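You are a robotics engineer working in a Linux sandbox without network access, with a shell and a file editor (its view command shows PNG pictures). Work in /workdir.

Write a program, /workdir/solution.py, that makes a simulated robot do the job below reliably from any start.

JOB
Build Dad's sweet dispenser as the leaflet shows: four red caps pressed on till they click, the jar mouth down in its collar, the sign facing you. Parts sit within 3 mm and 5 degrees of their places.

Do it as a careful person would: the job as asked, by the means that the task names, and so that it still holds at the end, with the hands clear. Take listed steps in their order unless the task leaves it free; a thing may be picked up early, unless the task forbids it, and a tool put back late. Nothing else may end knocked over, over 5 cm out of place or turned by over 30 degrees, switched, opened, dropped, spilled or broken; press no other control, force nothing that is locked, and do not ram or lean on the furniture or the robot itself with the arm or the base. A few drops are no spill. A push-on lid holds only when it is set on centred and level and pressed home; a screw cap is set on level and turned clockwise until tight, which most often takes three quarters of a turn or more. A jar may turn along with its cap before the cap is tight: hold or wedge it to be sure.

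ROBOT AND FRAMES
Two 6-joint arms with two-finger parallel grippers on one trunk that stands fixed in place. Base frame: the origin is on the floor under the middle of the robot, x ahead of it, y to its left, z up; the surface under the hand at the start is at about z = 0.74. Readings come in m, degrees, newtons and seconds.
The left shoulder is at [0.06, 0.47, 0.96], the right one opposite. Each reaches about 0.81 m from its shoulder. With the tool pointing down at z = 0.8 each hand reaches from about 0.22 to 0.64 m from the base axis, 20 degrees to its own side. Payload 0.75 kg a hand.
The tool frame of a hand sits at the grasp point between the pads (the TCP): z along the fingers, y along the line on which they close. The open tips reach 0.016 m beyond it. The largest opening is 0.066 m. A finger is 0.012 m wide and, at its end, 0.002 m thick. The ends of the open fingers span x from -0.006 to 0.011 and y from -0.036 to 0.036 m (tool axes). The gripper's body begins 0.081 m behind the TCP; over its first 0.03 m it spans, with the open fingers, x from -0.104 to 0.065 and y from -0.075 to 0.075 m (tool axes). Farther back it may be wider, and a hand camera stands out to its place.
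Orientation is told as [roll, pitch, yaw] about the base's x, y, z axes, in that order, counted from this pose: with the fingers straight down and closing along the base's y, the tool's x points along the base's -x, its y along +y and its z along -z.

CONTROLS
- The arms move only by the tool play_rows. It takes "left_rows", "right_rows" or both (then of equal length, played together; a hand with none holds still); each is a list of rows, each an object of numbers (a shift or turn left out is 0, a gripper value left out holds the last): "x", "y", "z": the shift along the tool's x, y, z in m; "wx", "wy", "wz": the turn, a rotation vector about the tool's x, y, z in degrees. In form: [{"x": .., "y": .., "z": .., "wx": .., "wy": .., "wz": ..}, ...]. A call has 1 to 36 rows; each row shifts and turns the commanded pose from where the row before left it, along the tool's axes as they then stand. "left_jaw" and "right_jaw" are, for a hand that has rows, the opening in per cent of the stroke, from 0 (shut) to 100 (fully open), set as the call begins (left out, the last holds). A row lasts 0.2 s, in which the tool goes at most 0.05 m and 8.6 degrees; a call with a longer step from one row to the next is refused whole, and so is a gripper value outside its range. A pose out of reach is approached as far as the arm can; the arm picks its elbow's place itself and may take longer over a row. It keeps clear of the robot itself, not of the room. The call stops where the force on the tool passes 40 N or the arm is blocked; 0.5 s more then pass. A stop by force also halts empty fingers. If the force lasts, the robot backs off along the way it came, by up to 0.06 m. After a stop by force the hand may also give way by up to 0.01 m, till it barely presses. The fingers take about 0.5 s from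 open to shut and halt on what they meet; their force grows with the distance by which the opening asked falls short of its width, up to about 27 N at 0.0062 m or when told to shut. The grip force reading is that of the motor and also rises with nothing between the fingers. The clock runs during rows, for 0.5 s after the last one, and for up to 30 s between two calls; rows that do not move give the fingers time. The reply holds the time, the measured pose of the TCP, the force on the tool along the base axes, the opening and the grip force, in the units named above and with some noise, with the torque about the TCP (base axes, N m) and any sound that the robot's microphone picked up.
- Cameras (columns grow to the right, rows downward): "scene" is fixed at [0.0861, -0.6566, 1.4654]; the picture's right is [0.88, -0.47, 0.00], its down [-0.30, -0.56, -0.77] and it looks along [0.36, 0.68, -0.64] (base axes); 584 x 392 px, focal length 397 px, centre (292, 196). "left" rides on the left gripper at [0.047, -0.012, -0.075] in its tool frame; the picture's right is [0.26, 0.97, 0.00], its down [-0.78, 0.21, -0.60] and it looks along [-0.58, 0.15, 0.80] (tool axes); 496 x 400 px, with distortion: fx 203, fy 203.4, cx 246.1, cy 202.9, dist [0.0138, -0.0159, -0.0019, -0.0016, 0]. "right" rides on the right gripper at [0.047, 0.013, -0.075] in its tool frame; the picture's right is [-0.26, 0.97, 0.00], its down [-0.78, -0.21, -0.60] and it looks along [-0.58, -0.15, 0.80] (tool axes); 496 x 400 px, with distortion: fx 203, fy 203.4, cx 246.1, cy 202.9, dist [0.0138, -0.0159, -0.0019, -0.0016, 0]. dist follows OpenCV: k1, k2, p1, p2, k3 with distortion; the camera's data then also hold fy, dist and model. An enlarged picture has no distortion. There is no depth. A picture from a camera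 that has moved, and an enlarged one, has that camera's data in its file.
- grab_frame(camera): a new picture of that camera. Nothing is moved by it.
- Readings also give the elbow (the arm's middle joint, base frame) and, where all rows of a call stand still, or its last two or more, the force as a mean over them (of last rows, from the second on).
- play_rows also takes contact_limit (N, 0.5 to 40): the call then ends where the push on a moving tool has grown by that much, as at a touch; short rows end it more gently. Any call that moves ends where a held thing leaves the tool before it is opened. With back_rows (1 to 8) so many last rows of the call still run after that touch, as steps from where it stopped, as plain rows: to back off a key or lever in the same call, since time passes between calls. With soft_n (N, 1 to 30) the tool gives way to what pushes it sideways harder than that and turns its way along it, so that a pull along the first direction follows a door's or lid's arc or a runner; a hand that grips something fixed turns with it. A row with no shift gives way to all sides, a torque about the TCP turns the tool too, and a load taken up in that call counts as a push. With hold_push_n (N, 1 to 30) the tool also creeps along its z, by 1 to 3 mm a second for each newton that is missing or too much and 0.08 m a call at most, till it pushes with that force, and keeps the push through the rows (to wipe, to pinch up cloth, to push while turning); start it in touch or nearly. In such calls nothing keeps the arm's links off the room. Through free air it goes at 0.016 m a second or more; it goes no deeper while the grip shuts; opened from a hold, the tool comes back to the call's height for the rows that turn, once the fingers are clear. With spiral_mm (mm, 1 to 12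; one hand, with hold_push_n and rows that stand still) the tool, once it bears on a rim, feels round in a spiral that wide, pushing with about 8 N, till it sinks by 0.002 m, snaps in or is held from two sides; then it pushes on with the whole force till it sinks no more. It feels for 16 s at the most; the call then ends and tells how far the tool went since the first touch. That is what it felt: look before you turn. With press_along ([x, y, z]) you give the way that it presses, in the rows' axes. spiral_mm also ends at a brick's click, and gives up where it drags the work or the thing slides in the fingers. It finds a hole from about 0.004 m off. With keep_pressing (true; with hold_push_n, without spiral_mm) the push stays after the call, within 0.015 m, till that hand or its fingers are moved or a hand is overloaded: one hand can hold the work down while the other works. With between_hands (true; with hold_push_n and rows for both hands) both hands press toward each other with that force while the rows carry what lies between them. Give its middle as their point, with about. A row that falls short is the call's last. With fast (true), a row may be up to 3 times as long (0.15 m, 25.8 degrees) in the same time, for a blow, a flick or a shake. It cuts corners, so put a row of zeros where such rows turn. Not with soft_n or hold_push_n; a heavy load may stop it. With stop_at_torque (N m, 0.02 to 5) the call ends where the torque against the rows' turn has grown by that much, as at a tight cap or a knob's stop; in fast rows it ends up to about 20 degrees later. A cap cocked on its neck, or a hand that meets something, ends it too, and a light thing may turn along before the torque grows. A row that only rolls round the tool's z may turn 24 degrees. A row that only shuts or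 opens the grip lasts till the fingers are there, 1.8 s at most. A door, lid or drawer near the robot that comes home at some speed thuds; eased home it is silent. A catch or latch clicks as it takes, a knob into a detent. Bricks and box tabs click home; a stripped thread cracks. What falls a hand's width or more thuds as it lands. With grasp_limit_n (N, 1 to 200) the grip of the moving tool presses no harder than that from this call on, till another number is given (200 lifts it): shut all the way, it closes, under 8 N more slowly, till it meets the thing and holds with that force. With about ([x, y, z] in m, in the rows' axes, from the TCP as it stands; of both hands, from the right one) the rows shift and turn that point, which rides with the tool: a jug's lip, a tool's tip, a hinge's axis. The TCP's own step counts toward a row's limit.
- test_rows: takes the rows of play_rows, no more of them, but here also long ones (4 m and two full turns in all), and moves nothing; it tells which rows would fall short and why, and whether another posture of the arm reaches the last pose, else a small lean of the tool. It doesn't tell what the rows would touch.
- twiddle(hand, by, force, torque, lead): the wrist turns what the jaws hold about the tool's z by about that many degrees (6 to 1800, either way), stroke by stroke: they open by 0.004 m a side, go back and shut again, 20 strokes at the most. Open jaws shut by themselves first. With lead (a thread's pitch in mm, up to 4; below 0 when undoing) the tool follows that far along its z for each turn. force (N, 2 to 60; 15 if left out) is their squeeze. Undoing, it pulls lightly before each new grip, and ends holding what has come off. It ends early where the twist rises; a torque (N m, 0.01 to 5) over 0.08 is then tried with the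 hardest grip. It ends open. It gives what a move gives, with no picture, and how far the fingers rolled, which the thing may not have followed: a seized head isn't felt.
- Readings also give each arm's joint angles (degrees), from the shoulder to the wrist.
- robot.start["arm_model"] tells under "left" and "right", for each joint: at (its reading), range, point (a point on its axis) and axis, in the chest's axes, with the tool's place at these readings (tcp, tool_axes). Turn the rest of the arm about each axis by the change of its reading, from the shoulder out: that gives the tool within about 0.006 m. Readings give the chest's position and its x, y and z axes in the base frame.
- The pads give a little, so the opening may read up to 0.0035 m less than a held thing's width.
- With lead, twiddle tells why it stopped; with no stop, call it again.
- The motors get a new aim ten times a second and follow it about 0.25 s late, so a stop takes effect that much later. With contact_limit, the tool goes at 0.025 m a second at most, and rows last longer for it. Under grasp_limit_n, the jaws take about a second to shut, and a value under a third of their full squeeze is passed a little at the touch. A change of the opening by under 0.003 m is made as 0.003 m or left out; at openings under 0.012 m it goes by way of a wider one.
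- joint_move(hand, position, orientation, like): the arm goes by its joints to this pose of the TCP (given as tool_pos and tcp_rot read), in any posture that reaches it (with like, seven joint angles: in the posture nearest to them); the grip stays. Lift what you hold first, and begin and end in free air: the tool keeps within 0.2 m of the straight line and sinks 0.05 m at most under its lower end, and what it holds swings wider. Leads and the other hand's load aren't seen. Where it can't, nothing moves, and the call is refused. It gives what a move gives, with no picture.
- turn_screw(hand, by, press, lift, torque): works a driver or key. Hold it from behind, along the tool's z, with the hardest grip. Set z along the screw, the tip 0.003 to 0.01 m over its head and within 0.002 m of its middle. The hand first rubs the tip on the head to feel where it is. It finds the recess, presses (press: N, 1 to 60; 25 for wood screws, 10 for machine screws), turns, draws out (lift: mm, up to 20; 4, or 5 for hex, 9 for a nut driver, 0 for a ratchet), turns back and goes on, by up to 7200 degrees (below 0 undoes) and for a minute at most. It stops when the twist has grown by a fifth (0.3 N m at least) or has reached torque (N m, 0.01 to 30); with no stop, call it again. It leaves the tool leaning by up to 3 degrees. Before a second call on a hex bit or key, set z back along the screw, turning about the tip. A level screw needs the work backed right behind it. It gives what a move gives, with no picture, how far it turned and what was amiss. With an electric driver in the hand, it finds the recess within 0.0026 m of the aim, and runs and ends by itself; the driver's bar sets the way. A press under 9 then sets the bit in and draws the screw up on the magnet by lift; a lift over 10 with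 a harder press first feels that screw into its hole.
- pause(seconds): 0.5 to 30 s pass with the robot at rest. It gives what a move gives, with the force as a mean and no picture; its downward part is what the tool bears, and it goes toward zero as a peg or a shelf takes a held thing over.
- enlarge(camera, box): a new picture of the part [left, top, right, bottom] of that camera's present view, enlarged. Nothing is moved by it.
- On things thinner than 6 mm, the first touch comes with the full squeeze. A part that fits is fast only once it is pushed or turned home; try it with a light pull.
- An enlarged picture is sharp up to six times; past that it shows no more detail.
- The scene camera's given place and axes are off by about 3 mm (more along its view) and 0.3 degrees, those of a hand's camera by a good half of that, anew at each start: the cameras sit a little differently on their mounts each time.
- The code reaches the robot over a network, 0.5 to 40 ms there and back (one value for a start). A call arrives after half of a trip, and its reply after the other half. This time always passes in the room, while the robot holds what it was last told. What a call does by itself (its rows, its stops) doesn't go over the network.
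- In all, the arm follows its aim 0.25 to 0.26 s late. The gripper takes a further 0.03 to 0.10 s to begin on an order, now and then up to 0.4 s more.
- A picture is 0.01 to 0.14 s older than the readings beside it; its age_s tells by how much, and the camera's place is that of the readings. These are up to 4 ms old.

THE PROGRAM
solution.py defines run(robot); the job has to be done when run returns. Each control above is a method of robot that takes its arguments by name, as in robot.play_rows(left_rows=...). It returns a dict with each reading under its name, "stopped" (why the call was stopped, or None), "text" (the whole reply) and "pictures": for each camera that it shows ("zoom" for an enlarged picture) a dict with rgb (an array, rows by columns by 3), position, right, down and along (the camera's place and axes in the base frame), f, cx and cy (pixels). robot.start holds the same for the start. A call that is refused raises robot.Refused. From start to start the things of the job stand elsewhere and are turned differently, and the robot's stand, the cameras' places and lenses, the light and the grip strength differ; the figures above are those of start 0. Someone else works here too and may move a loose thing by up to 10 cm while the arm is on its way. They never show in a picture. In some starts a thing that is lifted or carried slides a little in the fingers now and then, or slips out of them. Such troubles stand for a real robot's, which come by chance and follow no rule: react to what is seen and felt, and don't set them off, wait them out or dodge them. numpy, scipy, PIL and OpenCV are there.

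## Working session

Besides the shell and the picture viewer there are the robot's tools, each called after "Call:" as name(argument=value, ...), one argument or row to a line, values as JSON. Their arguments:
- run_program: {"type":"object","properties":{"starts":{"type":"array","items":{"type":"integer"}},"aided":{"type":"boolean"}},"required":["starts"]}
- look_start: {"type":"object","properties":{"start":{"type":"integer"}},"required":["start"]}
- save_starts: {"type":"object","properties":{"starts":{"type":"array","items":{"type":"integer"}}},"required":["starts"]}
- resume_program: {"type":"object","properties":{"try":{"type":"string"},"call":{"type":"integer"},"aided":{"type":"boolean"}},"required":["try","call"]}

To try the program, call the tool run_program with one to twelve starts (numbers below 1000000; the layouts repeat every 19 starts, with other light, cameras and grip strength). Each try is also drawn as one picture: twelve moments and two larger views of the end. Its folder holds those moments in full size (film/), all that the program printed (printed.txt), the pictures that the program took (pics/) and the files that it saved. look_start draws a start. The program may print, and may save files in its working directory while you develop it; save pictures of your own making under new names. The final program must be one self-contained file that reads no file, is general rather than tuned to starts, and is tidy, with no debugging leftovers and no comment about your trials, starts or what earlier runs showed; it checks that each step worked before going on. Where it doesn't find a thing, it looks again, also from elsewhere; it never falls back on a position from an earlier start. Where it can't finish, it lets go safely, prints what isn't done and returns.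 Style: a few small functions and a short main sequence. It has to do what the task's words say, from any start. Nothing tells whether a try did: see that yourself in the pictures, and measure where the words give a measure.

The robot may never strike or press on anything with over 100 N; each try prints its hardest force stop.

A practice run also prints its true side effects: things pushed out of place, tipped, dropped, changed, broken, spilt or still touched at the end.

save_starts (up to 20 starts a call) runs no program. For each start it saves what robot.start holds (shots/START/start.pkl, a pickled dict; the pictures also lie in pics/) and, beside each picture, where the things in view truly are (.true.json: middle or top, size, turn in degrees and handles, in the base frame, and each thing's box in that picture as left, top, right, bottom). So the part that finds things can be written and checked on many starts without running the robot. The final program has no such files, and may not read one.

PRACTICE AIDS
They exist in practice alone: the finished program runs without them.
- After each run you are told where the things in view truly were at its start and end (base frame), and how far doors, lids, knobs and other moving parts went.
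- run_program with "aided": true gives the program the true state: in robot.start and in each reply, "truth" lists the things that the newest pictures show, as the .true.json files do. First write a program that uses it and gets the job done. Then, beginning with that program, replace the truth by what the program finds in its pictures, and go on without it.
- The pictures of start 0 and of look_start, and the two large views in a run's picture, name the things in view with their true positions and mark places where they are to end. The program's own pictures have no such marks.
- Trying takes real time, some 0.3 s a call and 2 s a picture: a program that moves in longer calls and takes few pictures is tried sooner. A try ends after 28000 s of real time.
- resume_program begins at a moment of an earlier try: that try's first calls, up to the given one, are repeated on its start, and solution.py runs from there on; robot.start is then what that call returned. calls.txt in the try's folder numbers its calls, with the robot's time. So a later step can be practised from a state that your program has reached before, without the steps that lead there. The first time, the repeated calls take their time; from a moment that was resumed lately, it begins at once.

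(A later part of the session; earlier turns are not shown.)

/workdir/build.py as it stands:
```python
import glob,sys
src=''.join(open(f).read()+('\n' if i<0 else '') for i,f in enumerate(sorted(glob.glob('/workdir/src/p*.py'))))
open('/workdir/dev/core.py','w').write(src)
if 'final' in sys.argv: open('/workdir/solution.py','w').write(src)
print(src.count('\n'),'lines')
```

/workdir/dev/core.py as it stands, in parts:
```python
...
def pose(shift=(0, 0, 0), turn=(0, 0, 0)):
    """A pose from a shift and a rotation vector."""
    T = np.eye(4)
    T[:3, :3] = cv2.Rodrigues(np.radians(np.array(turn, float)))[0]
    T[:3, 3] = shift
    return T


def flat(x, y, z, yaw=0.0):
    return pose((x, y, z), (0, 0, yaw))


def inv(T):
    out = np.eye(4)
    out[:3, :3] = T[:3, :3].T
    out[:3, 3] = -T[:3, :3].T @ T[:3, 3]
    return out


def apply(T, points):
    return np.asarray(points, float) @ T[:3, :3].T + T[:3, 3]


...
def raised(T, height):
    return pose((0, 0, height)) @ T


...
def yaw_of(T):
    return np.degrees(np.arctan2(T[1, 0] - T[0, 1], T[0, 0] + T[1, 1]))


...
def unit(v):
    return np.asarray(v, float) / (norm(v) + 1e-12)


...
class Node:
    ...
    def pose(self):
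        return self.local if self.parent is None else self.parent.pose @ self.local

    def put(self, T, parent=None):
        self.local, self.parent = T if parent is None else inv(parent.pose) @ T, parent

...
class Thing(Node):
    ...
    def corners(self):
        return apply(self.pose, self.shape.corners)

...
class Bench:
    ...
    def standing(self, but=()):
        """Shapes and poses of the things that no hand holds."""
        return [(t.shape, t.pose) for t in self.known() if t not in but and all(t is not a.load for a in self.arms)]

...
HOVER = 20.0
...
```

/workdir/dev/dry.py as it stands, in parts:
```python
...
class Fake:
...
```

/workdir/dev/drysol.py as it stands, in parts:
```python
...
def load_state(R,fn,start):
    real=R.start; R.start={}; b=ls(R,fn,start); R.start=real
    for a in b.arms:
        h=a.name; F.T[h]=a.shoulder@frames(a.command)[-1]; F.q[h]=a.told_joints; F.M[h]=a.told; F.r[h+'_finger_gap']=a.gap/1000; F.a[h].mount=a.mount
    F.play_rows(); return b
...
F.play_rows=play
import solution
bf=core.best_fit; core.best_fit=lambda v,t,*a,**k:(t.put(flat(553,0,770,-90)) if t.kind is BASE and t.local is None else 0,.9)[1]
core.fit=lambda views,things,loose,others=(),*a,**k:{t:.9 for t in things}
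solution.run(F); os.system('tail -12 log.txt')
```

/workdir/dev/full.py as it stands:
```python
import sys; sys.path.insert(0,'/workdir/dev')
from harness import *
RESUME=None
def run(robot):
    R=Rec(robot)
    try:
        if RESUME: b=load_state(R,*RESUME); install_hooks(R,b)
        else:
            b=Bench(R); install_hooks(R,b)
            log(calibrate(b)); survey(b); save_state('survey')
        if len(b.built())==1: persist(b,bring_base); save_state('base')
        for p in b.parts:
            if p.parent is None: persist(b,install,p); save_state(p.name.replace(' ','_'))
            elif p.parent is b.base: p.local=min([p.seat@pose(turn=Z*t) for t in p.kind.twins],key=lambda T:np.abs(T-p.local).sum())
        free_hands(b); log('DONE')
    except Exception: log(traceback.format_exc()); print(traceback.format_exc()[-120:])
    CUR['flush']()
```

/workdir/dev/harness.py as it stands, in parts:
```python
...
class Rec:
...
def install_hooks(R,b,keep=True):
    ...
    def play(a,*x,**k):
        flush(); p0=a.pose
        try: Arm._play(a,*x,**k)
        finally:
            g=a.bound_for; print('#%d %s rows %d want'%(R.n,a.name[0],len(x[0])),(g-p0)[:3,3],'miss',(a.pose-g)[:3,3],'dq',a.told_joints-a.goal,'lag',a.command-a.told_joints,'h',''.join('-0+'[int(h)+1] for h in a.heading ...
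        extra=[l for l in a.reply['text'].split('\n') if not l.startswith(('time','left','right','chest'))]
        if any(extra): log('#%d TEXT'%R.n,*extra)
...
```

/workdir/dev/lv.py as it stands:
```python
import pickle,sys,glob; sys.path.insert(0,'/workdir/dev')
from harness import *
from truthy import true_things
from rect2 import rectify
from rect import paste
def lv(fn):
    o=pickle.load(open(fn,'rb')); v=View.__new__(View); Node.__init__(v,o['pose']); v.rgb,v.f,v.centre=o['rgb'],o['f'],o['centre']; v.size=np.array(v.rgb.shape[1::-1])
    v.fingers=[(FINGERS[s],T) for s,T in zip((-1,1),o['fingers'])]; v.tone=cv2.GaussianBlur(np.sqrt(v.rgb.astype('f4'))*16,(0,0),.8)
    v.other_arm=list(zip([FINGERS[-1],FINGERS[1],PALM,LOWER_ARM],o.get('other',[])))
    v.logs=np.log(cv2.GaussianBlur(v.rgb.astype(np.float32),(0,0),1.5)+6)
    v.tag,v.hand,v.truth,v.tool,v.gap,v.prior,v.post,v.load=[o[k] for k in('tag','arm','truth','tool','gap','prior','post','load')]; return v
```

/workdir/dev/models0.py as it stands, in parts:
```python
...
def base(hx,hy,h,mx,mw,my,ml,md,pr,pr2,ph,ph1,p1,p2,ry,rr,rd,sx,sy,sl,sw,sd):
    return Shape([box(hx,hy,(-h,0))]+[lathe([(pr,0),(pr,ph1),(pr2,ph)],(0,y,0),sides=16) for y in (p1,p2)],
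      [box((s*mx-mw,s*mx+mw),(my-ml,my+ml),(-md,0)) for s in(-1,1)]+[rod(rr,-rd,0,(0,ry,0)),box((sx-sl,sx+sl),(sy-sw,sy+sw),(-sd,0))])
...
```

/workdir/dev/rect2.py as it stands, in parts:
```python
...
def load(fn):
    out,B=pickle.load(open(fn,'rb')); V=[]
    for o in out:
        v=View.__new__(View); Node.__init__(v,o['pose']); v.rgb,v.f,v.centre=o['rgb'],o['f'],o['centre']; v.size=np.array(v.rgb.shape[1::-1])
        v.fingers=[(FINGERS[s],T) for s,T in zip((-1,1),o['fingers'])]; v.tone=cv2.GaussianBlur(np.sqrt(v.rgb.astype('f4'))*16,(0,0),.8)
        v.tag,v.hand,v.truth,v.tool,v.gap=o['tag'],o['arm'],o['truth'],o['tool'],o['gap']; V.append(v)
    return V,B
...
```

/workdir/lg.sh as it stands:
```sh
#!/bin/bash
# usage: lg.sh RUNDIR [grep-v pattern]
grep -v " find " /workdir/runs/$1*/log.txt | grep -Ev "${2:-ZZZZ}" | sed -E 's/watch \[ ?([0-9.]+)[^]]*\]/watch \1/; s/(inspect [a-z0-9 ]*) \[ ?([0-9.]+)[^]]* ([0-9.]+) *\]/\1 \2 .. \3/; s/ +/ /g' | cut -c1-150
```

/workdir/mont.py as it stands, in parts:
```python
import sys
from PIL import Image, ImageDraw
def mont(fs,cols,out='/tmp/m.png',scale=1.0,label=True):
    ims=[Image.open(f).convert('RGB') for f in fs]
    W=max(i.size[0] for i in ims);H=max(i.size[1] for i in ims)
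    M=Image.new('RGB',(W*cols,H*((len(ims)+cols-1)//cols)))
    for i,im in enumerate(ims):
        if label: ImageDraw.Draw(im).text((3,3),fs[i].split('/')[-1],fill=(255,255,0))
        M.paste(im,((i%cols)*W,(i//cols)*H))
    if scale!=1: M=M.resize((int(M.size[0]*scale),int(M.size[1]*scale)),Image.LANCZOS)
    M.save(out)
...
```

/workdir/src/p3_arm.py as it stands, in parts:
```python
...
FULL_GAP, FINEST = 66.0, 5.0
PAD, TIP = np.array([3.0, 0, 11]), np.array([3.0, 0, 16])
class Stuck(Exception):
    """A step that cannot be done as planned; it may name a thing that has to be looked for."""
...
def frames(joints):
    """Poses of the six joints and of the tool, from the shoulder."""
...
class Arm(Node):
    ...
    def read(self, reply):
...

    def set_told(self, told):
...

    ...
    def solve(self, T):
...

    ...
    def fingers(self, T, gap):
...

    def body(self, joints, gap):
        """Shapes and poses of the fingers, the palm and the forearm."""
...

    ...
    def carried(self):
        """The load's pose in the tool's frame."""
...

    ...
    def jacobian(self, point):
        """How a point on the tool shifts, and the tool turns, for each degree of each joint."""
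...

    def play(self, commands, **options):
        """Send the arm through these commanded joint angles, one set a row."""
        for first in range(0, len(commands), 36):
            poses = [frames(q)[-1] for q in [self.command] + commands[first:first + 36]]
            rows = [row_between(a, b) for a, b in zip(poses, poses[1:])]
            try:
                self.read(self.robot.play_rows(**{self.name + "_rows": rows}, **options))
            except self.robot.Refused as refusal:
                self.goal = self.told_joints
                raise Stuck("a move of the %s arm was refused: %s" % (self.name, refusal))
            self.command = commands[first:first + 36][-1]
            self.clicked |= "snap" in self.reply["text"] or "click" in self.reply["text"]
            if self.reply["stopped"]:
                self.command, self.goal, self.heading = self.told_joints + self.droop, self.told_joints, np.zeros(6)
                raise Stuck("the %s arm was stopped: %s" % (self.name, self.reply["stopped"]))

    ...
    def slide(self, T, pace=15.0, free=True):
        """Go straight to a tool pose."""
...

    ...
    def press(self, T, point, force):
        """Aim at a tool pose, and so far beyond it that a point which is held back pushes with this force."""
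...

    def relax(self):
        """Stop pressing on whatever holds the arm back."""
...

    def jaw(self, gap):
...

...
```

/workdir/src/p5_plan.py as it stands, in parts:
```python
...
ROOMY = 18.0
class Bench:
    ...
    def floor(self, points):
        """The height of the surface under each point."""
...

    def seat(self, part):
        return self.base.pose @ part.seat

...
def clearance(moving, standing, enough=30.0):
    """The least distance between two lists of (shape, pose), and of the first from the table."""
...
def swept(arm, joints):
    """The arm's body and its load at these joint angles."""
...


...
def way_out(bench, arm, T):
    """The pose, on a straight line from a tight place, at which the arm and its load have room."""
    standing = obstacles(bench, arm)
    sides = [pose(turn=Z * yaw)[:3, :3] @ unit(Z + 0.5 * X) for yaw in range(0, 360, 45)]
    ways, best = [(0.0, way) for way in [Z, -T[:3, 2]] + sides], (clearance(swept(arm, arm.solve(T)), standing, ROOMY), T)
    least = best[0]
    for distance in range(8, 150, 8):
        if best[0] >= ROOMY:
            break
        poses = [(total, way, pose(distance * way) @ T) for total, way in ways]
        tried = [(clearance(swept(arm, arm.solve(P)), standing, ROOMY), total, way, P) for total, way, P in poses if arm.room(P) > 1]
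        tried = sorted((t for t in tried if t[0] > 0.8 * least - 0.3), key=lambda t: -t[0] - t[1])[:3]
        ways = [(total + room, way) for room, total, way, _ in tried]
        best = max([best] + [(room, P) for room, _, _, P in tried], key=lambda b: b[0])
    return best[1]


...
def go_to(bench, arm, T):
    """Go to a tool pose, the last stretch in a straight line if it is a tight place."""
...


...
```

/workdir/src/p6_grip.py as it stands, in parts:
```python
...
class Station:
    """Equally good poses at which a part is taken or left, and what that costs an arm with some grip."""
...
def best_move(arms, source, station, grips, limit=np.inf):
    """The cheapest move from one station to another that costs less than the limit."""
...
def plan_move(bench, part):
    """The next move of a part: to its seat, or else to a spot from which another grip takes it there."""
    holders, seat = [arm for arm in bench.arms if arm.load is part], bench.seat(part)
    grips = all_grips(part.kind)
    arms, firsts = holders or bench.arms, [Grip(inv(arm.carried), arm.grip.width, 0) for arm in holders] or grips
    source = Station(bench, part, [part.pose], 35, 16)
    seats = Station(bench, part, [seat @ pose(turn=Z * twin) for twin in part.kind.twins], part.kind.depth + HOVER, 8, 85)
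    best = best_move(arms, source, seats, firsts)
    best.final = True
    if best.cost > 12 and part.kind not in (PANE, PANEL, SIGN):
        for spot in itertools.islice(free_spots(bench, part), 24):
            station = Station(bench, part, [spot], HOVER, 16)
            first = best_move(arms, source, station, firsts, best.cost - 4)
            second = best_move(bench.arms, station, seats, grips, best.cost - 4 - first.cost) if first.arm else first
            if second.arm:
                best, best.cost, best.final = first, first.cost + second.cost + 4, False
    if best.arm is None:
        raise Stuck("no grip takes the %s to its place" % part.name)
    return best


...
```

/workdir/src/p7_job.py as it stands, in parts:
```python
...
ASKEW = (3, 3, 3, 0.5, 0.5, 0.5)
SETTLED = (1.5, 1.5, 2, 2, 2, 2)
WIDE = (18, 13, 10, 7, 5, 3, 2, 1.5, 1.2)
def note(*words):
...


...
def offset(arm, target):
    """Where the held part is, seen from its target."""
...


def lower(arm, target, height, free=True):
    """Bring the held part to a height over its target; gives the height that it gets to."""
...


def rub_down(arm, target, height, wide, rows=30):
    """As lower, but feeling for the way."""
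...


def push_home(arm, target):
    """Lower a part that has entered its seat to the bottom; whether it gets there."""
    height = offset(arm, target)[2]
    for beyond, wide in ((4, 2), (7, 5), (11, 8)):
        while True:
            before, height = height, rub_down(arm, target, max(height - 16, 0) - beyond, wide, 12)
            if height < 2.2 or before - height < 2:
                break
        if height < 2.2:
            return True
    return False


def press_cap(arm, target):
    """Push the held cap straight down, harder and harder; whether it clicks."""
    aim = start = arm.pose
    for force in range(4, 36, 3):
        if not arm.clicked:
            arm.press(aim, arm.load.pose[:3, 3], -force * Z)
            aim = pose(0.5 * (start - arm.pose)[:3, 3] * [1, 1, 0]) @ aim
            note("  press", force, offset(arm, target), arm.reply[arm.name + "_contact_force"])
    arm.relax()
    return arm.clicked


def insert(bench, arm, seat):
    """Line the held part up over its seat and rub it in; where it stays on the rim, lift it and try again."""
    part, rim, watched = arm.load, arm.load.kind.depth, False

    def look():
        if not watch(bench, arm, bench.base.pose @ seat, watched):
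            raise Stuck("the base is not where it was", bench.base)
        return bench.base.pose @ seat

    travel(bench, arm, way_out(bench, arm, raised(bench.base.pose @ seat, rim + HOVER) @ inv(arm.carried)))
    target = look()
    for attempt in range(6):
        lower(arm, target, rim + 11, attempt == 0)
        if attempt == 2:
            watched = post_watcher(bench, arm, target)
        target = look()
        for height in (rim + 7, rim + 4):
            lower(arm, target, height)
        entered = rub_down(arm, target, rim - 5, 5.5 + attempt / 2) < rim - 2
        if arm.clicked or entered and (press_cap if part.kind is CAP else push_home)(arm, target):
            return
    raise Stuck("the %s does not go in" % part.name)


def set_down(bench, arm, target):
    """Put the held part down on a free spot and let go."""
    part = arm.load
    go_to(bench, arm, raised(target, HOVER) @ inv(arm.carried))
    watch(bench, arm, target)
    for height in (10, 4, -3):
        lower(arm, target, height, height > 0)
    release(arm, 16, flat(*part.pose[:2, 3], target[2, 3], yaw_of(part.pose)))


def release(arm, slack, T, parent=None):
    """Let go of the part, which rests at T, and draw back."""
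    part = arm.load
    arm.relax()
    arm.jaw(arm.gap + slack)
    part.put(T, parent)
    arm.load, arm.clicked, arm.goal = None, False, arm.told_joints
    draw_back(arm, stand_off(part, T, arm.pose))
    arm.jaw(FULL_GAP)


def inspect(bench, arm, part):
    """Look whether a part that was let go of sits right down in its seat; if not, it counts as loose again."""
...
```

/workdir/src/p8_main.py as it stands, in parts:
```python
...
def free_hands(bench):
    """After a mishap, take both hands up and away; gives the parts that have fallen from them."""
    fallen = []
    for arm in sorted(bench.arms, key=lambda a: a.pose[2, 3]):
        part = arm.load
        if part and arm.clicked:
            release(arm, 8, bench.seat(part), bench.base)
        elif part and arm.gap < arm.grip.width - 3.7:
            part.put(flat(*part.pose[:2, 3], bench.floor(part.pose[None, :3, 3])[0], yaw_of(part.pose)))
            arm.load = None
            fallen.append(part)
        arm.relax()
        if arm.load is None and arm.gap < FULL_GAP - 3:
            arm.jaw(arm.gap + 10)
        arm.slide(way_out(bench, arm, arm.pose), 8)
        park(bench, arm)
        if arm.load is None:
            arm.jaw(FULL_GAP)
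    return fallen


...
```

```bash
cd /workdir && cat > dev/ed.py <<'E'
def sub(fn,a,b,n=1):
    fn='/workdir/src/'+fn if '/' not in fn else fn
    s=open(fn).read(); assert s.count(a)>=1,(fn,a); assert n!=1 or s.count(a)==1,('many',fn,a); open(fn,'w').write(s.replace(a,b))
E
python3 - <<'E'
import sys; sys.path.insert(0,'dev')
from ed import sub
sub('p5_plan.py','''    ways, best = [(0.0, way) for way in [Z, -T[:3, 2]] + sides], (clearance(swept(arm, arm.solve(T)), standing, ROOMY), T)
    least = best[0]
''','''    best = (clearance(swept(arm, arm.solve(T)), standing, ROOMY), T)
    ways, least = [Z, -T[:3, 2]] + sides, 0.8 * best[0] - 0.3
    if best[0] < 0.5:
        ways, least = ways[:1 if arm.load else 2], -np.inf
    ways = [(0.0, way) for way in ways]
''')
sub('p5_plan.py',"if t[0] > 0.8 * least - 0.3)","if t[0] > least)")
sub('p7_job.py',"        if not arm.clicked:\n","        if not arm.clicked and offset(arm, target)[2] > -7:\n")
sub('p7_job.py','''            return
    raise Stuck("the %s does not go in" % part.name)''','''            return
    lower(arm, target, rim + HOVER, False)
    raise Stuck("the %s does not go in" % part.name)''')
sub('dev/drysol.py',"import solution\n","import solution\npc=core.press_cap\ndef press_cap(a,t): pc(a,t); a.clicked=True; return True\ncore.press_cap=press_cap\n")
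E
python3 build.py; python3 dev/drysol.py | cut -c1-150
```

```text
1616 lines
#479  in hand [9.] [0. 0. 0. 0. 0. 0.]
#479  watch [9. 9. 9. 9. 9. 9. 9. 9. 9. 9. 9. 9. 9. 9. 9.] [0. 0. 0. 0. 0. 0.]
#480   lower 20.0 [-0. -0. 20. -0.  0.  0.]
#481  in hand [9.] [0. 0. 0. 0. 0. 0.]
#481  watch [9. 9. 9. 9. 9. 9. 9. 9. 9. 9. 9. 9. 9. 9. 9.] [0. 0. 0. 0. 0. 0.]
#482   lower 16.0 [-0. -0. 16. -0. -0.  0.]
#483   lower 13.0 [-0. -0. 13. -0. -0.  0.]
#484   rub 4.0 [ 0. -0.  4. -0. -0.  0.]
#485   rub -4.0 [ 0. -0. -4. -0.  0.  0.]
#490 inspect sign 9.0 [0. 0. 0. 0. 0. 0.]
== state sign call 490 time 0.0 0.0 cpu 40
DONE
```

Call:
resume_program(
  try="runs/027_start1",
  call=274,
)

```text
start 1: the program ran to its end; ended at 1077 s after 210 calls; force stops 1, the hardest at 40 N; side effects: cd cap3 is still touched; picture: runs/030_start1/film.png
truly, at the start (base frame, m): oak dispenser base middle [0.553, 0.0, 0.759], turned -90.0 degrees; sweet chute middle [0.545, 0.225, 0.765], turned -90.0 degrees; grooved side board middle [0.545, 0.34, 0.816], turned -90.0 degrees; grooved side board middle [0.545, 0.41, 0.816], turned -90.0 degrees; dosing drum middle [0.399, 0.257, 0.773], turned -90.0 degrees; dispenser panel middle [0.58, -0.27, 0.78], turned -90.0 degrees; acrylic pane middle [0.58, -0.362, 0.78], turned -90.0 degrees; collared top plate middle [0.402, -0.218, 0.759], turned 30.0 degrees; upturned glass jar middle [0.419, -0.362, 0.793], turned -16.0 degrees; sweet dish middle [0.383, 0.409, 0.755], turned -122.0 degrees; chalkboard sign middle [0.58, -0.178, 0.773], turned -90.0 degrees; dowel cap middle [0.51, -0.162, 0.754], turned -90.0 degrees; dowel cap middle [0.483, -0.322, 0.754], turned -179.0 degrees; dowel cap middle [0.51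, -0.222, 0.754], turned -90.0 degrees; dowel cap middle [0.51, -0.282, 0.754], turned -90.0 degrees; fittings tray middle [0.475, -0.27, 0.751], turned -90.0 degrees
truly, at the end (base frame, m): oak dispenser base middle [0.396, 0.015, 0.759], turned -90.0 degrees; sweet chute middle [0.421, 0.015, 0.789], turned -90.0 degrees; grooved side board middle [0.42, 0.049, 0.824], turned -90.0 degrees; grooved side board middle [0.421, -0.019, 0.824], turned 90.0 degrees; dosing drum middle [0.42, 0.007, 0.844], turned -90.0 degrees; acrylic pane middle [0.386, 0.015, 0.84], turned -90.0 degrees; collared top plate middle [0.421, 0.015, 0.883], turned -90.0 degrees; upturned glass jar middle [0.419, -0.362, 0.793], turned -16.0 degrees; sweet dish middle [0.383, 0.409, 0.755], turned -122.0 degrees; chalkboard sign middle [0.58, -0.178, 0.773], turned -90.0 degrees; dowel cap middle [0.44, 0.049, 0.89], turned 74.0 degrees; dowel cap middle [0.483, -0.322, 0.754], turned -179.0 degrees; dowel cap middle [0.51, -0.222, 0.754], turned -90.0 degrees; dowel cap middle [0.394, 0.071, 1.081], turned -155.0 degrees; woodwork tray middle [0.474, 0.31, 0.759], turned -90.0 degrees
_move
    raise Stuck("no grip takes the %s to its place" % part.name)
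core.Stuck: no grip takes the cap 2 to its place
```

```bash
cd /workdir && ./lg.sh 030 "lower" | cut -c1-130 | awk 'NR<50 || /STUCK|plan|TEXT/' | head -90
```

```text
#274 plan cap 1 right False 13.1 [ -0.3 1. 19.9 -137.6 105.6 12. ]
#283 grasp cap 1 [-0.1 0.6 1.1 -0.2 0. 0.1]
#284 gap 14.6 16 [-0.3 -0.7 0.2]
#288 in hand [9.4] [-0.2 -0.9 0.7 0.1 -0.5 -0. ]
#288 watch 9.4 [ 1.7 -0.7 1. 0.1 0.2 -0.1]
#295 plan cap 1 left True 5.9 [ 0. -6.6 17.8 -116.4 -116.4 -20.5]
#303 grasp cap 1 [-0.3 -0.5 0.2 0.2 -0.2 -0.2]
#304 gap 14.9 16 [-0.4 0.1 -0.2]
#308 in hand [9.4] [ 1.4 -0.3 1. 0.1 -1.1 0. ]
#308 watch 9.4 [ 0.2 1.2 2.1 -0.4 0.2 -0.2]
#310 in hand [9.5] [-0.1 0.1 0. -0.6 -0.9 -0.2]
#310 watch 9.5 [-0.1 1.3 -0.1 0.5 -0.1 0.2]
#313 rub 3.6 [ 1.2 0.7 2.5 -0. -0.2 -0.1]
#314 press 4 [ 1.2 -1.4 -0.5 -0.5 -0.4 -0.3] [-8.0, 6.9, 3.6]
#315 press 7 [ 1. -1.1 -0.7 -0.6 -0.3 -0.2] [-5.1, 6.0, 5.6]
#316 TEXT heard: snap
#316 press 10 [ 0.6 -1.8 -1.5 -0.7 -0.2 -0.2] [3.5, -2.1, 10.7]
== state cap_1 call 321 time 701.1 647.5 cpu 12
#321 plan cap 2 right False 10.5 [ 0. -4.9 18.8 -122. -122. -10.7]
#329 grasp cap 2 [ 0.5 -0.6 -0.2 0.1 0.1 0.2]
#330 gap 14.9 16 [0.5 0.7 0.2]
#335 in hand [9.5] [ 1. -0.6 -1.3 0.6 -1. 0.1]
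#335 watch 9.5 [-0.7 -1.8 0.5 0.1 0.2 -0.3]
#342 plan cap 2 left True 2.7 [ 3.3 -5.7 17.8 -81. -140.4 -14.3]
#349 grasp cap 2 [ 0.4 0.6 -0.3 -0.2 -0.1 -0.1]
#350 gap 14.9 16 [-0. 0.2 -0.7]
#354 in hand [9.4] [ 1.4 -0.2 1.1 -0.5 -1.7 -0.2]
#354 watch 9.4 [ 0.2 0.7 1.9 -0.3 0.4 0.4]
#356 in hand [9.4] [-0. 0. 0.3 -0.4 -0.3 -0.1]
#356 watch 9.4 [ 0.1 -0. -0.1 -0. 0. 0. ]
#359 rub 3.6 [ 1. 2.1 6.6 0.8 -0.1 -0.1]
#360 press 4 [ 0.8 2.2 6.5 0.8 -0. -0.1] [0.5, -3.0, 7.4]
#361 press 7 [ 0.8 1.3 6.3 0.8 -0.2 -0.3] [-0.2, -0.5, 10.0]
#362 press 10 [ 1.4 0.5 5.9 0.8 -0.4 -0.1] [0.2, -1.3, 13.2]
#363 press 13 [ 1.5 0.3 5.8 0.6 -0.3 -0.3] [1.9, -1.8, 16.4]
#364 press 16 [ 3.3 -1.5 -1.2 -0.3 -1. -0.6] [0.7, -0.7, 13.9]
#365 press 19 [ 3.1 -0.8 -1.2 -0.5 -1.1 -0.6] [-2.3, 3.4, 14.6]
#366 press 22 [ 2.8 0.7 -1.6 -0.7 -1.3 -0.7] [-3.2, 5.4, 17.8]
#367 press 25 [ 2.8 0.9 -1.7 -0.8 -1.5 -0.5] [-4.6, 5.3, 19.7]
#368 press 28 [ 2.9 0.5 -1.7 -1. -1.7 -0.6] [-4.4, 3.4, 23.3]
#369 press 31 [ 3. 0.1 -1.7 -1.2 -1.7 -0.7] [-7.2, 6.3, 23.5]
#370 press 34 [ 2.8 0.4 -1.9 -1.3 -2. -0.8] [-9.0, 7.6, 27.2]
#373 in hand [7.8] [ 2.9 0.3 -6.6 -0.3 -1.8 -0.1]
#373 watch 8.8 [-0.1 -0.2 -0.1 -0.1 0.1 0.1]
#376 rub 3.6 [ 1.3 4.2 8.2 0.7 0.2 -0.4]
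#380 in hand [9.5] [ 0. -0. -0.1 -0.2 -0.1 -0.1]
#380 watch 9.5 [ 0.5 0. 0.2 0. 0. -0.2]
#383 rub 3.6 [ 0.5 4.9 8.9 0.8 0.6 -0.7]
#386 in hand [9.2] [ 0. -0. 0.2 0.2 1.1 0.1]
#395 STUCK the left arm was stopped: stopped in row 10 (left hand): the force on the tool passed its limit at 40 N (the readings a
#396 TEXT stops so far: 1, the hardest at 40 N
#397 TEXT stops so far: 1, the hardest at 40 N
#398 TEXT stops so far: 1, the hardest at 40 N
#399 TEXT stops so far: 1, the hardest at 40 N
#400 TEXT stops so far: 1, the hardest at 40 N
#401 TEXT stops so far: 1, the hardest at 40 N
#402 TEXT stops so far: 1, the hardest at 40 N
#402 STUCK no grip takes the cap 2 to its place
#403 TEXT stops so far: 1, the hardest at 40 N
#404 TEXT stops so far: 1, the hardest at 40 N
#405 TEXT stops so far: 1, the hardest at 40 N
#406 TEXT stops so far: 1, the hardest at 40 N
#407 TEXT stops so far: 1, the hardest at 40 N
#407 STUCK no grip takes the cap 2 to its place
#408 TEXT stops so far: 1, the hardest at 40 N
#409 TEXT stops so far: 1, the hardest at 40 N
#410 TEXT stops so far: 1, the hardest at 40 N
#411 TEXT stops so far: 1, the hardest at 40 N
#412 TEXT stops so far: 1, the hardest at 40 N
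#413 TEXT stops so far: 1, the hardest at 40 N
#415 TEXT stops so far: 1, the hardest at 40 N
#417 TEXT stops so far: 1, the hardest at 40 N
#419 TEXT stops so far: 1, the hardest at 40 N
#420 TEXT stops so far: 1, the hardest at 40 N
#422 TEXT stops so far: 1, the hardest at 40 N
#424 TEXT stops so far: 1, the hardest at 40 N
#426 TEXT stops so far: 1, the hardest at 40 N
#427 TEXT stops so far: 1, the hardest at 40 N
#429 TEXT stops so far: 1, the hardest at 40 N
#431 TEXT stops so far: 1, the hardest at 40 N
#432 STUCK no grip takes the cap 2 to its place
#433 TEXT stops so far: 1, the hardest at 40 N
#434 TEXT stops so far: 1, the hardest at 40 N
#435 TEXT stops so far: 1, the hardest at 40 N
#436 TEXT stops so far: 1, the hardest at 40 N
#437 TEXT stops so far: 1, the hardest at 40 N
#438 TEXT stops so far: 1, the hardest at 40 N
#439 TEXT stops so far: 1, the hardest at 40 N
#441 TEXT stops so far: 1, the hardest at 40 N
#443 TEXT stops so far: 1, the hardest at 40 N
```

```bash
cd /workdir && sed -i "s/'right','chest'))\]/'right','chest','stops so far'))]/" dev/harness.py && ./lg.sh 030 "stops so far" | awk '/^#35[4-9]/ && /lower/ || /^#(37[1-9]|38|39[0-5])/' | cut -c1-110;  python3 mont.py 2 0.8 runs/030_start1/v/{356,373,380,386}.jpg
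```

```text
#355 lower 19.6 [ 0.8 -0.7 20.1 -0.2 -0.3 0. ]
#357 lower 15.6 [ 0.6 0.2 15.7 0.1 0.2 0. ]
#358 lower 12.6 [-1.2 0.8 15.5 0.3 0.5 -0.1]
#372 lower 19.6 [ 0.7 -1.5 19.4 -0.1 -0.1 -0.3]
#373 in hand [7.8] [ 2.9 0.3 -6.6 -0.3 -1.8 -0.1]
#373 watch 8.8 [-0.1 -0.2 -0.1 -0.1 0.1 0.1]
#374 lower 15.6 [ 0.8 -1. 16.2 -0.1 -0.1 0.2]
#375 lower 12.6 [-0.6 -0.6 13.2 0.1 0.3 0.1]
#376 rub 3.6 [ 1.3 4.2 8.2 0.7 0.2 -0.4]
#377 lower 19.6 [ 1.4 3.4 21.2 0.2 0.3 -0.6]
#380 in hand [9.5] [ 0. -0. -0.1 -0.2 -0.1 -0.1]
#380 watch 9.5 [ 0.5 0. 0.2 0. 0. -0.2]
#381 lower 15.6 [-0.3 -1.3 16.4 0. -0.1 -0. ]
#382 lower 12.6 [-0.7 -0.4 12.4 0.1 0.3 0.1]
#383 rub 3.6 [ 0.5 4.9 8.9 0.8 0.6 -0.7]
#384 lower 19.6 [ 1.3 2.4 20.1 0.2 0.4 -0.2]
#386 in hand [9.2] [ 0. -0. 0.2 0.2 1.1 0.1]
#386 watch 9.3 [-0.3 0.3 0.2 -0.1 0.1 0.2]
#387 lower 15.6 [ 0.9 2.2 15.8 0.3 0.1 -0.3]
#388 lower 12.6 [ 0.1 -2. 10.3 -0.2 -0.2 0.1]
#389 rub 3.6 [ 1.5 3.6 8.1 0.4 0.2 -0.3]
#390 lower 19.6 [ 1.8 2. 20.4 -0.1 0.1 -0.3]
#392 in hand [9.3] [-0.4 0.2 0.8 -0.5 -0.5 -0.2]
#392 watch 9.2 [ 0. -0.2 -0.2 0.2 -0.1 -0.2]
#393 lower 15.6 [ 0.4 1.4 17.6 -0.2 -0.1 0.2]
#394 lower 12.6 [ 0.1 0.1 12. -0.1 0.2 0.1]
#395 STUCK the left arm was stopped: stopped in row 10 (left hand): the force on the tool passed its limit at 
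```

View /tmp/m.png

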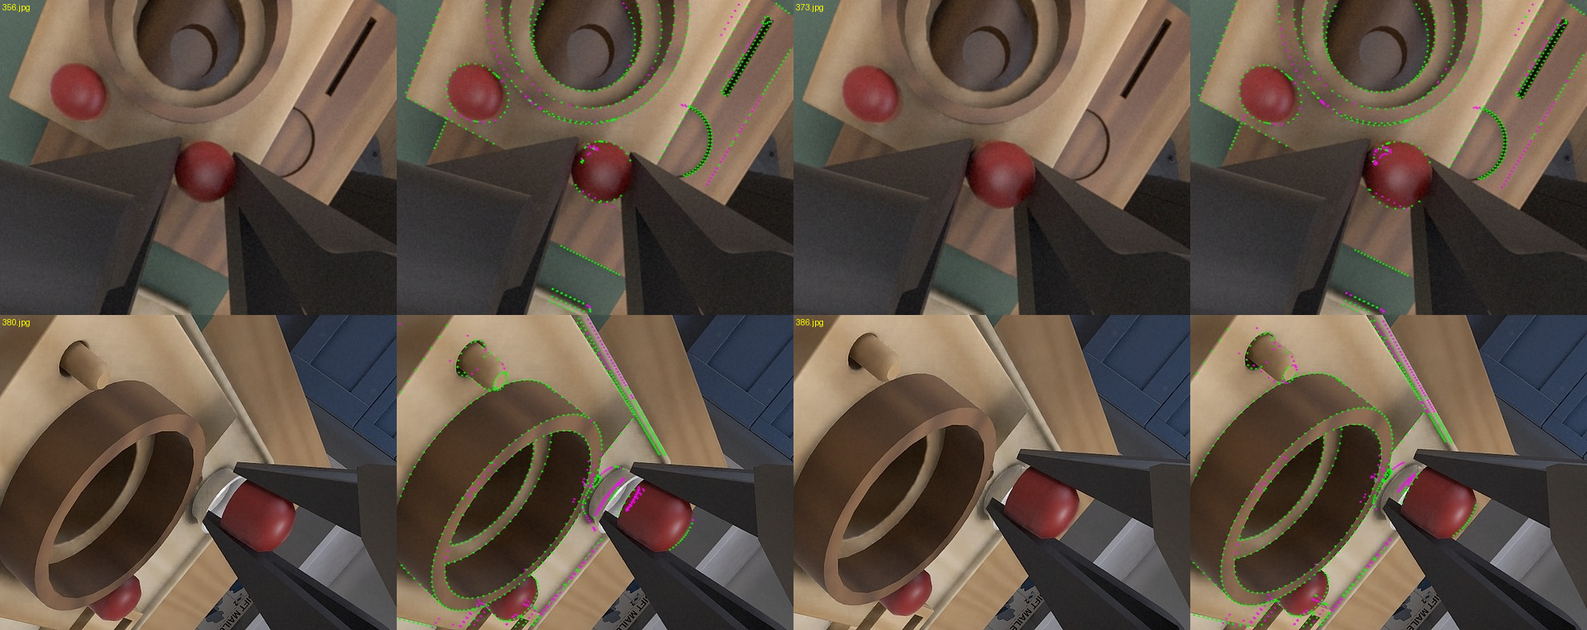

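```bash
cd /workdir && grep -E "^#(312|313|358|359|375|376|382|383|388|389|394|395|396) " runs/030_start1/moves.txt | sed -E 's/ +/ /g; s/droop.*gap/gap/' | cut -c1-200; grep "STUCK the left" runs/030_start1/log.txt; python3 - <<'E'
import sys; sys.path.insert(0,'dev')
from lv import *
from dry import Fake
b=load_state(Rec(Fake(1)),'runs/030_start1/state_cap_1.pkl',1); a=b.arms[0]
for n in (310,356,392):
    v=lv('runs/030_start1/v/%d.pkl'%n) 
    if v.hand!='left': v=lv('runs/030_start1/v/%d.pkl'%(n-1))
    q=a.solve(v.tool); a.set_told(a.shoulder@frames(q-a.errors[:6])[-1]); cap=v.post[v.load]; p=cap[:3,3]
    J=a.jacobian(p); W=np.linalg.inv(J[[0,1,5],3:])[:,:2]; along=unit((p-a.shoulder[:3,3])[:2]); t=along[::-1]*[-1,1]
    np.set_printoptions(precision=2); print(n,q,'tang',W@t,'dz',J[2,3:]@W@t,'rad',W@along,'dz',J[2,3:]@W@along, 'give',J[:3]@(-Z@np.degrees(J[:3])/STIFFNESS))
    B=v.post['oak' if 0 else 'base']; seat=B@b.parts[7 if n==310 else 8].seat; tool=pose((seat-cap)[:3,3])@v.tool
    for h in (8.6,4,0): print('  clear',h,[round(clearance([f],[(PLATE.shape,v.post['top plate'])]),1) for f in a.fingers(raised(tool,h),15)], 'pad in cap',apply(inv(cap)@v.tool,PAD))
E
```

```text
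#312 l rows 4 want [-0. -0.2 2.5] miss [-0.2 0.1 -1.2] dq [ 0.1 0.2 -0. -0.2 0.1 0.2] lag [-0.2 -1.1 0.3 0.4 -0.2 0. ] h --++-- gap 14.9 F [ 9.4 -6.1 -2.9] 
#313 l rows 33 want [ 0.2 -0.1 -7.8] miss [-1.2 -0.4 -1.1] dq [-0.1 0.1 0. -0.1 0.1 0.1] lag [-0.1 0.1 0.2 0.3 -0.3 0.4] h -++--+ gap 14.9 F [ 1.2 -0.7 1.6] 
#358 l rows 4 want [ 0.6 0.1 -3.1] miss [ 1. -1.1 2.8] dq [-0. -0.2 -0.1 -0. -0.3 0.2] lag [ 0.3 0.6 -0.5 -0. -0.1 0.3] h ++---+ gap 14.9 F [-6.4 6.8 0.7] 
#359 l rows 33 want [ -1. 1.1 -11.8] miss [-1.3 -1.6 2.9] dq [ 0.1 -0.3 0.1 -1.1 -0.1 0.6] lag [ 0.3 0.8 0.2 1. -0.2 -0.3] h 0++--+ gap 14.9 F [-1.5 1.2 6.5] 
#375 l rows 4 want [ 0.5 -1. -3.6] miss [0.7 0.3 0.5] dq [ 0.1 -0.1 0.2 0. -0.3 0. ] lag [ 0.3 0.7 -0.1 -0.2 0.1 0.6] h 0+0--+ gap 13.9 F [-1.8 -0.8 3.2] 
#376 l rows 33 want [-0.7 -0.3 -9.5] miss [-2.2 -3.6 4.5] dq [-0.3 -0.4 -0.1 -0.7 0. 0.4] lag [ 0. 1. 0.3 0.5 -0.1 0.2] h -++--+ gap 13.9 F [-1.2 1.9 6.3] 
#382 l rows 4 want [-0.8 -1. -3.8] miss [ 0.8 0.1 -0.3] dq [ 0.1 -0. 0.2 -0. -0.5 0. ] lag [-0.3 0.7 -0. -0.1 0.2 0.3] h -++--- gap 13.9 F [ 0.8 -0.2 3.1] 
#383 l rows 33 want [-0.8 -0.1 -8.7] miss [-1.6 -4.5 5.1] dq [-0.3 -0.4 -0.1 -0.9 -0.3 0.9] lag [ 0. 1. 0.2 0.8 0.3 -0.4] h -++--+ gap 13.9 F [ 0.2 -0.5 7.9] 
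#388 l rows 4 want [ 1.3 2. -3.2] miss [ 0.5 1.8 -2.2] dq [ 0.2 0.1 0.2 0.1 -0. 0.1] lag [ 0.2 0.6 -0.2 0.2 0.3 -0.2] h ++++-- gap 13.9 F [ 0.8 -2. 2.4] 
#389 l rows 33 want [-0.5 -1.8 -6.8] miss [-2.2 -3.1 4.4] dq [-0.3 -0.3 -0.2 -0.3 0.2 0.1] lag [0.2 0.9 0.1 0.5 0.1 0.1] h -++--+ gap 13.9 F [ 2.5 -1.6 6.8] 
#394 l rows 4 want [ 0.7 1.5 -5. ] miss [-0.1 -0.2 -0.6] dq [-0.1 -0. 0.2 0.3 -0.3 -0.3] lag [ 0.5 0.6 0. -0.2 0.3 0.9] h +++--+ gap 13.9 F [ 1.2 -2.2 3.3] 
#395 l rows 33 want [ 2.1 2.2 -2.5] miss [0. 0. 0.] dq [0. 0. 0. 0. 0. 0.] lag [ 0.2 -0.1 -0.4 -0.1 0.2 0.3] h 000000 gap 13.9 F [-3.5 3.9 0.1] 
#396 l rows 3 want [0. 0. 0.] miss [-0. -0.1 0.1] dq [-0. 0. -0. 0. 0. -0.] lag [ 0.2 -0.2 -0.3 -0.1 0.1 0.3] h 000000 gap 13.9 F [-2.4 3.3 -0.7] 
#395 STUCK the left arm was stopped: stopped in row 10 (left hand): the force on the tool passed its limit at 40 N (the readings are from after the stop); the commanded pose is now the measured one
310 [ -40.32   39.17   60.34  -19.83   71.82 -110.43] tang [ 0.29 -0.05 -0.04] dz -0.3388900500347799 rad [-0.07 -0.26  0.11] dz 0.2070728437480222 give [-0.16  0.86 -1.89]
  clear 8.6 [np.float64(7.9), np.float64(4.4)] pad in cap [ 0.24 -1.93  8.36]
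  clear 4 [np.float64(6.0), np.float64(4.4)] pad in cap [ 0.24 -1.93  8.36]
  clear 0 [np.float64(2.0), np.float64(2.2)] pad in cap [ 0.24 -1.93  8.36]
356 [ -47.24   25.77   83.12  -10.94   51.65 -147.02] tang [ 0.33 -0.03 -0.11] dz -0.15049593607710424 rad [-0.06 -0.27  0.08] dz 0.36420434454835876 give [-0.5   0.85 -1.82]
  clear 8.6 [np.float64(3.9), np.float64(7.2)] pad in cap [ 0.78 -1.    8.85]
  clear 4 [np.float64(3.9), np.float64(6.3)] pad in cap [ 0.78 -1.    8.85]
  clear 0 [np.float64(2.7), np.float64(2.4)] pad in cap [ 0.78 -1.    8.85]
392 [ -47.7    26.67   83.45  -10.36   50.46 -147.33] tang [ 0.36 -0.04 -0.13] dz -0.15032814133216554 rad [-0.07 -0.29  0.08] dz 0.3827783273954959 give [-0.5   0.83 -1.82]
  clear 8.6 [np.float64(1.3), np.float64(1.0)] pad in cap [ 0.71 -1.58 -1.2 ]
  clear 4 [np.float64(-3.3), np.float64(-3.6)] pad in cap [ 0.71 -1.58 -1.2 ]
  clear 0 [np.float64(-5.5), np.float64(-5.7)] pad in cap [ 0.71 -1.58 -1.2 ]
```

```bash
cd /workdir && grep -h "left the tool" runs/024_start1/log.txt | head -2; python3 - <<'E'
import sys; sys.path.insert(0,'dev')
from ed import sub
sub('p3_arm.py',"self.command, self.goal, self.heading = self.told_joints + self.droop, self.told_joints, np.zeros(6)","self.command, self.goal, self.heading = self.told_joints, self.told_joints, np.zeros(6)")
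s=open('src/p7_job.py').read()
a,b=s.index("def push_home("),s.index("def insert(")
s=s[:a]+'''def push_home(arm, target):
    """Lower a part that seems to have entered its seat to the bottom; whether it gets there."""
    rim, height = arm.load.kind.depth, offset(arm, target)[2]
    for beyond, wide in ((5, 2.5), (8, 5), (11, 7)):
        while True:
            step = np.clip(2 * (rim - height - 3), 0, 16)
            before, height = height, rub_down(arm, target, max(height - step, 0) - beyond, wide, 12)
            if height < 2.2 or before - height < 2:
                break
        if height < 2.2 or height > rim - 4:
            break
    return height < 2.2


def press_till_click(arm, point, most):
    """Push a point of the tool straight down, harder and harder, till a cap clicks or the tool slips past it."""
    aim = start = arm.pose
    try:
        for force in range(4, most, 3):
            if arm.clicked or (start - arm.pose)[2, 3] > 8:
                break
            arm.press(aim, apply(arm.pose, point), -force * Z)
            aim = pose(0.5 * (start - arm.pose)[:3, 3] * [1, 1, 0]) @ aim
            note("  press", force, (arm.pose - start)[:3, 3], arm.reply[arm.name + "_contact_force"])
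    except Stuck as trouble:
        print(trouble)
    arm.relax()


def tamp(bench, arm, cap):
    """Press a cap home with the shut fingertips, where it was too tight for the grip on its sides."""
    for _ in range(3):
        inspect(bench, arm, cap)
        tip = TIP + X * np.clip(-25 * arm.pose[2, 0], -4, 4)
        tool = pose(apply(cap.pose, 16 * Z) - apply(arm.pose, tip)) @ arm.pose
        arm.jaw(0)
        for height in (16, 9, 5, 3):
            arm.slide(raised(tool, height), 8)
        arm.slide(raised(tool, -1), 8, False)
        press_till_click(arm, tip, 36)
        arm.slide(raised(arm.pose, 25))
        arm.jaw(FULL_GAP)
        if arm.clicked:
            return
    cap.put(cap.pose)
    raise Stuck("the %s does not click" % cap.name)


'''+s[b:]
open('src/p7_job.py','w').write(s)
sub('p7_job.py','''        target = look()
        for height in (rim + 7, rim + 4):
''','''        target = look()
        if clearance(arm.body(arm.solve(target @ inv(arm.carried)), arm.gap), bench.standing()) < 0:
            raise Stuck("the %s has slid in the fingers" % part.name)
        for height in (rim + 7, rim + 4):
''')
sub('p7_job.py','''        entered = rub_down(arm, target, rim - 5, 5.5 + attempt / 2) < rim - 2
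        if arm.clicked or entered and (press_cap if part.kind is CAP else push_home)(arm, target):
''','''        if rub_down(arm, target, rim - 5, 5.5 + attempt / 2) < rim - 1 and push_home(arm, target) or arm.clicked:
''')
sub('p7_job.py','''        insert(bench, arm, seat)
        release(arm, 8, bench.base.pose @ seat, bench.base)
        return part.kind is CAP or inspect(bench, arm, part)
''','''        insert(bench, arm, seat)
        if part.kind is CAP:
            press_till_click(arm, arm.carried[:3, 3], CAPFORCE)
        release(arm, 8, bench.base.pose @ seat, bench.base)
        if not arm.clicked:
            (tamp if part.kind is CAP else inspect)(bench, arm, part)
        return
''')
sub('p7_job.py',"    arm.load, arm.clicked, arm.goal = None, False, arm.told_joints\n","    arm.load, arm.goal = None, arm.told_joints\n")
sub('p7_job.py',"SETTLED = ","CAPFORCE = 20\nSETTLED = ")
sub('p6_grip.py','''            station = Station(bench, part, [spot], HOVER, 16)
            first = best_move(arms, source, station, firsts, best.cost - 4)
''','''            station = Station(bench, part, [spot], HOVER, 16)
            first = best_move(arms, source, Station(bench, part, [raised(spot, drop)], HOVER, 16), firsts, best.cost - 4)
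''')
sub('p6_grip.py','''    best.final = True
''','''    best.final = True
    drop = max([0] + [part.corners[:, 2].min() + 7 - apply(arm.pose, TIP)[2] for arm in holders])
''')
sub('dev/drysol.py',"pc=core.press_cap\ndef press_cap(a,t): pc(a,t); a.clicked=True; return True\ncore.press_cap=press_cap\n","pc=core.press_till_click\ndef ptc(a,p,m): pc(a,p,m); a.clicked=m>10\ncore.press_till_click=ptc\n")
E
sed -n '/^def plan_move/,/^def base_goal/p' src/p6_grip.py
```

```text
STUCK the left arm was stopped: stopped in row 6 (left hand): the held thing left the tool; the commanded pose is now the measured one
def plan_move(bench, part):
    """The next move of a part: to its seat, or else to a spot from which another grip takes it there."""
    holders, seat = [arm for arm in bench.arms if arm.load is part], bench.seat(part)
    grips = all_grips(part.kind)
    arms, firsts = holders or bench.arms, [Grip(inv(arm.carried), arm.grip.width, 0) for arm in holders] or grips
    source = Station(bench, part, [part.pose], 35, 16)
    seats = Station(bench, part, [seat @ pose(turn=Z * twin) for twin in part.kind.twins], part.kind.depth + HOVER, 8, 85)
    best = best_move(arms, source, seats, firsts)
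    best.final = True
    drop = max([0] + [part.corners[:, 2].min() + 7 - apply(arm.pose, TIP)[2] for arm in holders])
    if best.cost > 12 and part.kind not in (PANE, PANEL, SIGN):
        for spot in itertools.islice(free_spots(bench, part), 24):
            station = Station(bench, part, [spot], HOVER, 16)
            first = best_move(arms, source, Station(bench, part, [raised(spot, drop)], HOVER, 16), firsts, best.cost - 4)
            second = best_move(bench.arms, station, seats, grips, best.cost - 4 - first.cost) if first.arm else first
            if second.arm:
                best, best.cost, best.final = first, first.cost + second.cost + 4, False
    if best.arm is None:
        raise Stuck("no grip takes the %s to its place" % part.name)
    return best


def base_goal(bench):
```

```bash
cd /workdir && python3 - <<'E'
import sys; sys.path.insert(0,'dev')
from ed import sub
sub('p6_grip.py',"part.corners[:, 2].min() + 7 - apply(arm.pose, TIP)[2] for","part.shape.corners[:, 2].min() + 4 - apply(inv(arm.carried), TIP)[2] for")
sub('p6_grip.py','''            first = best_move(arms, source, Station(bench, part, [raised(spot, drop)], HOVER, 16), firsts, best.cost - 4)
''','''            above = Station(bench, part, [raised(spot, drop)], HOVER, 16) if drop else station
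            first = best_move(arms, source, above, firsts, best.cost - 4)
''')
sub('p5_plan.py','''    def seat(self, part):
''','''    def upright(self, part):
        """The pose in which a part would stand right under where it is."""
        height = self.floor(part.pose[None, :3, 3])[0] - part.shape.corners[:, 2].min()
        return flat(*part.pose[:2, 3], height, yaw_of(part.pose))

    def seat(self, part):
''')
sub('p7_job.py',"release(arm, 16, flat(*part.pose[:2, 3], target[2, 3], yaw_of(part.pose)))","release(arm, 16, bench.upright(arm.load))")
sub('p7_job.py','''    part = arm.load
    go_to(bench, arm, raised(target, HOVER)''','''    go_to(bench, arm, raised(target, HOVER)''')
sub('p8_main.py',"part.put(flat(*part.pose[:2, 3], bench.floor(part.pose[None, :3, 3])[0], yaw_of(part.pose)))","part.put(bench.upright(part))")
E
python3 build.py; sed 's#^RESUME=None#RESUME=("/workdir/runs/027_start1/state_top_plate.pkl",1); core.CAPFORCE=5#' dev/full.py > solution.py; python3 dev/drysol.py | tail -3| cut -c1-150; grep -c STUCK /tmp/dry/log.txt
```

```text
1651 lines
#537 inspect sign 9.0 [0. 0. 0. 0. 0. 0.]
== state sign call 537 time 0.0 0.0 cpu 38
DONE
0
```

Call:
resume_program(
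  try="runs/027_start1",
  call=274,
)

```text
start 1: the program ran to its end; ended at 1119 s after 238 calls; force stops 0; side effects: none; picture: runs/031_start1/film.png
truly, at the start (base frame, m): oak dispenser base middle [0.553, 0.0, 0.759], turned -90.0 degrees; sweet chute middle [0.545, 0.225, 0.765], turned -90.0 degrees; grooved side board middle [0.545, 0.34, 0.816], turned -90.0 degrees; grooved side board middle [0.545, 0.41, 0.816], turned -90.0 degrees; dosing drum middle [0.399, 0.257, 0.773], turned -90.0 degrees; dispenser panel middle [0.58, -0.27, 0.78], turned -90.0 degrees; acrylic pane middle [0.58, -0.362, 0.78], turned -90.0 degrees; collared top plate middle [0.402, -0.218, 0.759], turned 30.0 degrees; upturned glass jar middle [0.419, -0.362, 0.793], turned -16.0 degrees; sweet dish middle [0.383, 0.409, 0.755], turned -122.0 degrees; chalkboard sign middle [0.58, -0.178, 0.773], turned -90.0 degrees; dowel cap middle [0.51, -0.162, 0.754], turned -90.0 degrees; dowel cap middle [0.483, -0.322, 0.754], turned -179.0 degrees; dowel cap middle [0.51, -0.222, 0.754], turned -90.0 degrees; dowel cap middle [0.51, -0.282, 0.754], turned -90.0 degrees; fittings tray middle [0.475, -0.27, 0.751], turned -90.0 degrees
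truly, at the end (base frame, m): oak dispenser base middle [0.396, 0.015, 0.759], turned -90.0 degrees; sweet chute middle [0.421, 0.015, 0.789], turned -90.0 degrees; grooved side board middle [0.421, 0.049, 0.824], turned -90.0 degrees; grooved side board middle [0.421, -0.019, 0.824], turned 90.0 degrees; dosing drum middle [0.421, 0.007, 0.844], turned -90.0 degrees; acrylic pane middle [0.387, 0.016, 0.84], turned -90.0 degrees; collared top plate middle [0.42, 0.016, 0.883], turned -90.0 degrees; upturned glass jar middle [0.419, 0.017, 0.929], turned -89.0 degrees; sweet dish middle [0.346, 0.015, 0.774], turned 13.0 degrees; chalkboard sign middle [0.334, -0.05, 0.788], turned -90.0 degrees; dowel cap middle [0.401, -0.019, 0.89], turned 16.0 degrees; dowel cap middle [0.441, -0.019, 0.89], turned -165.0 degrees; dowel cap middle [0.401, 0.049, 0.89], turned 129.0 degrees; woodwork tray middle [0.474, 0.31, 0.759], turned -90.0 degrees
```

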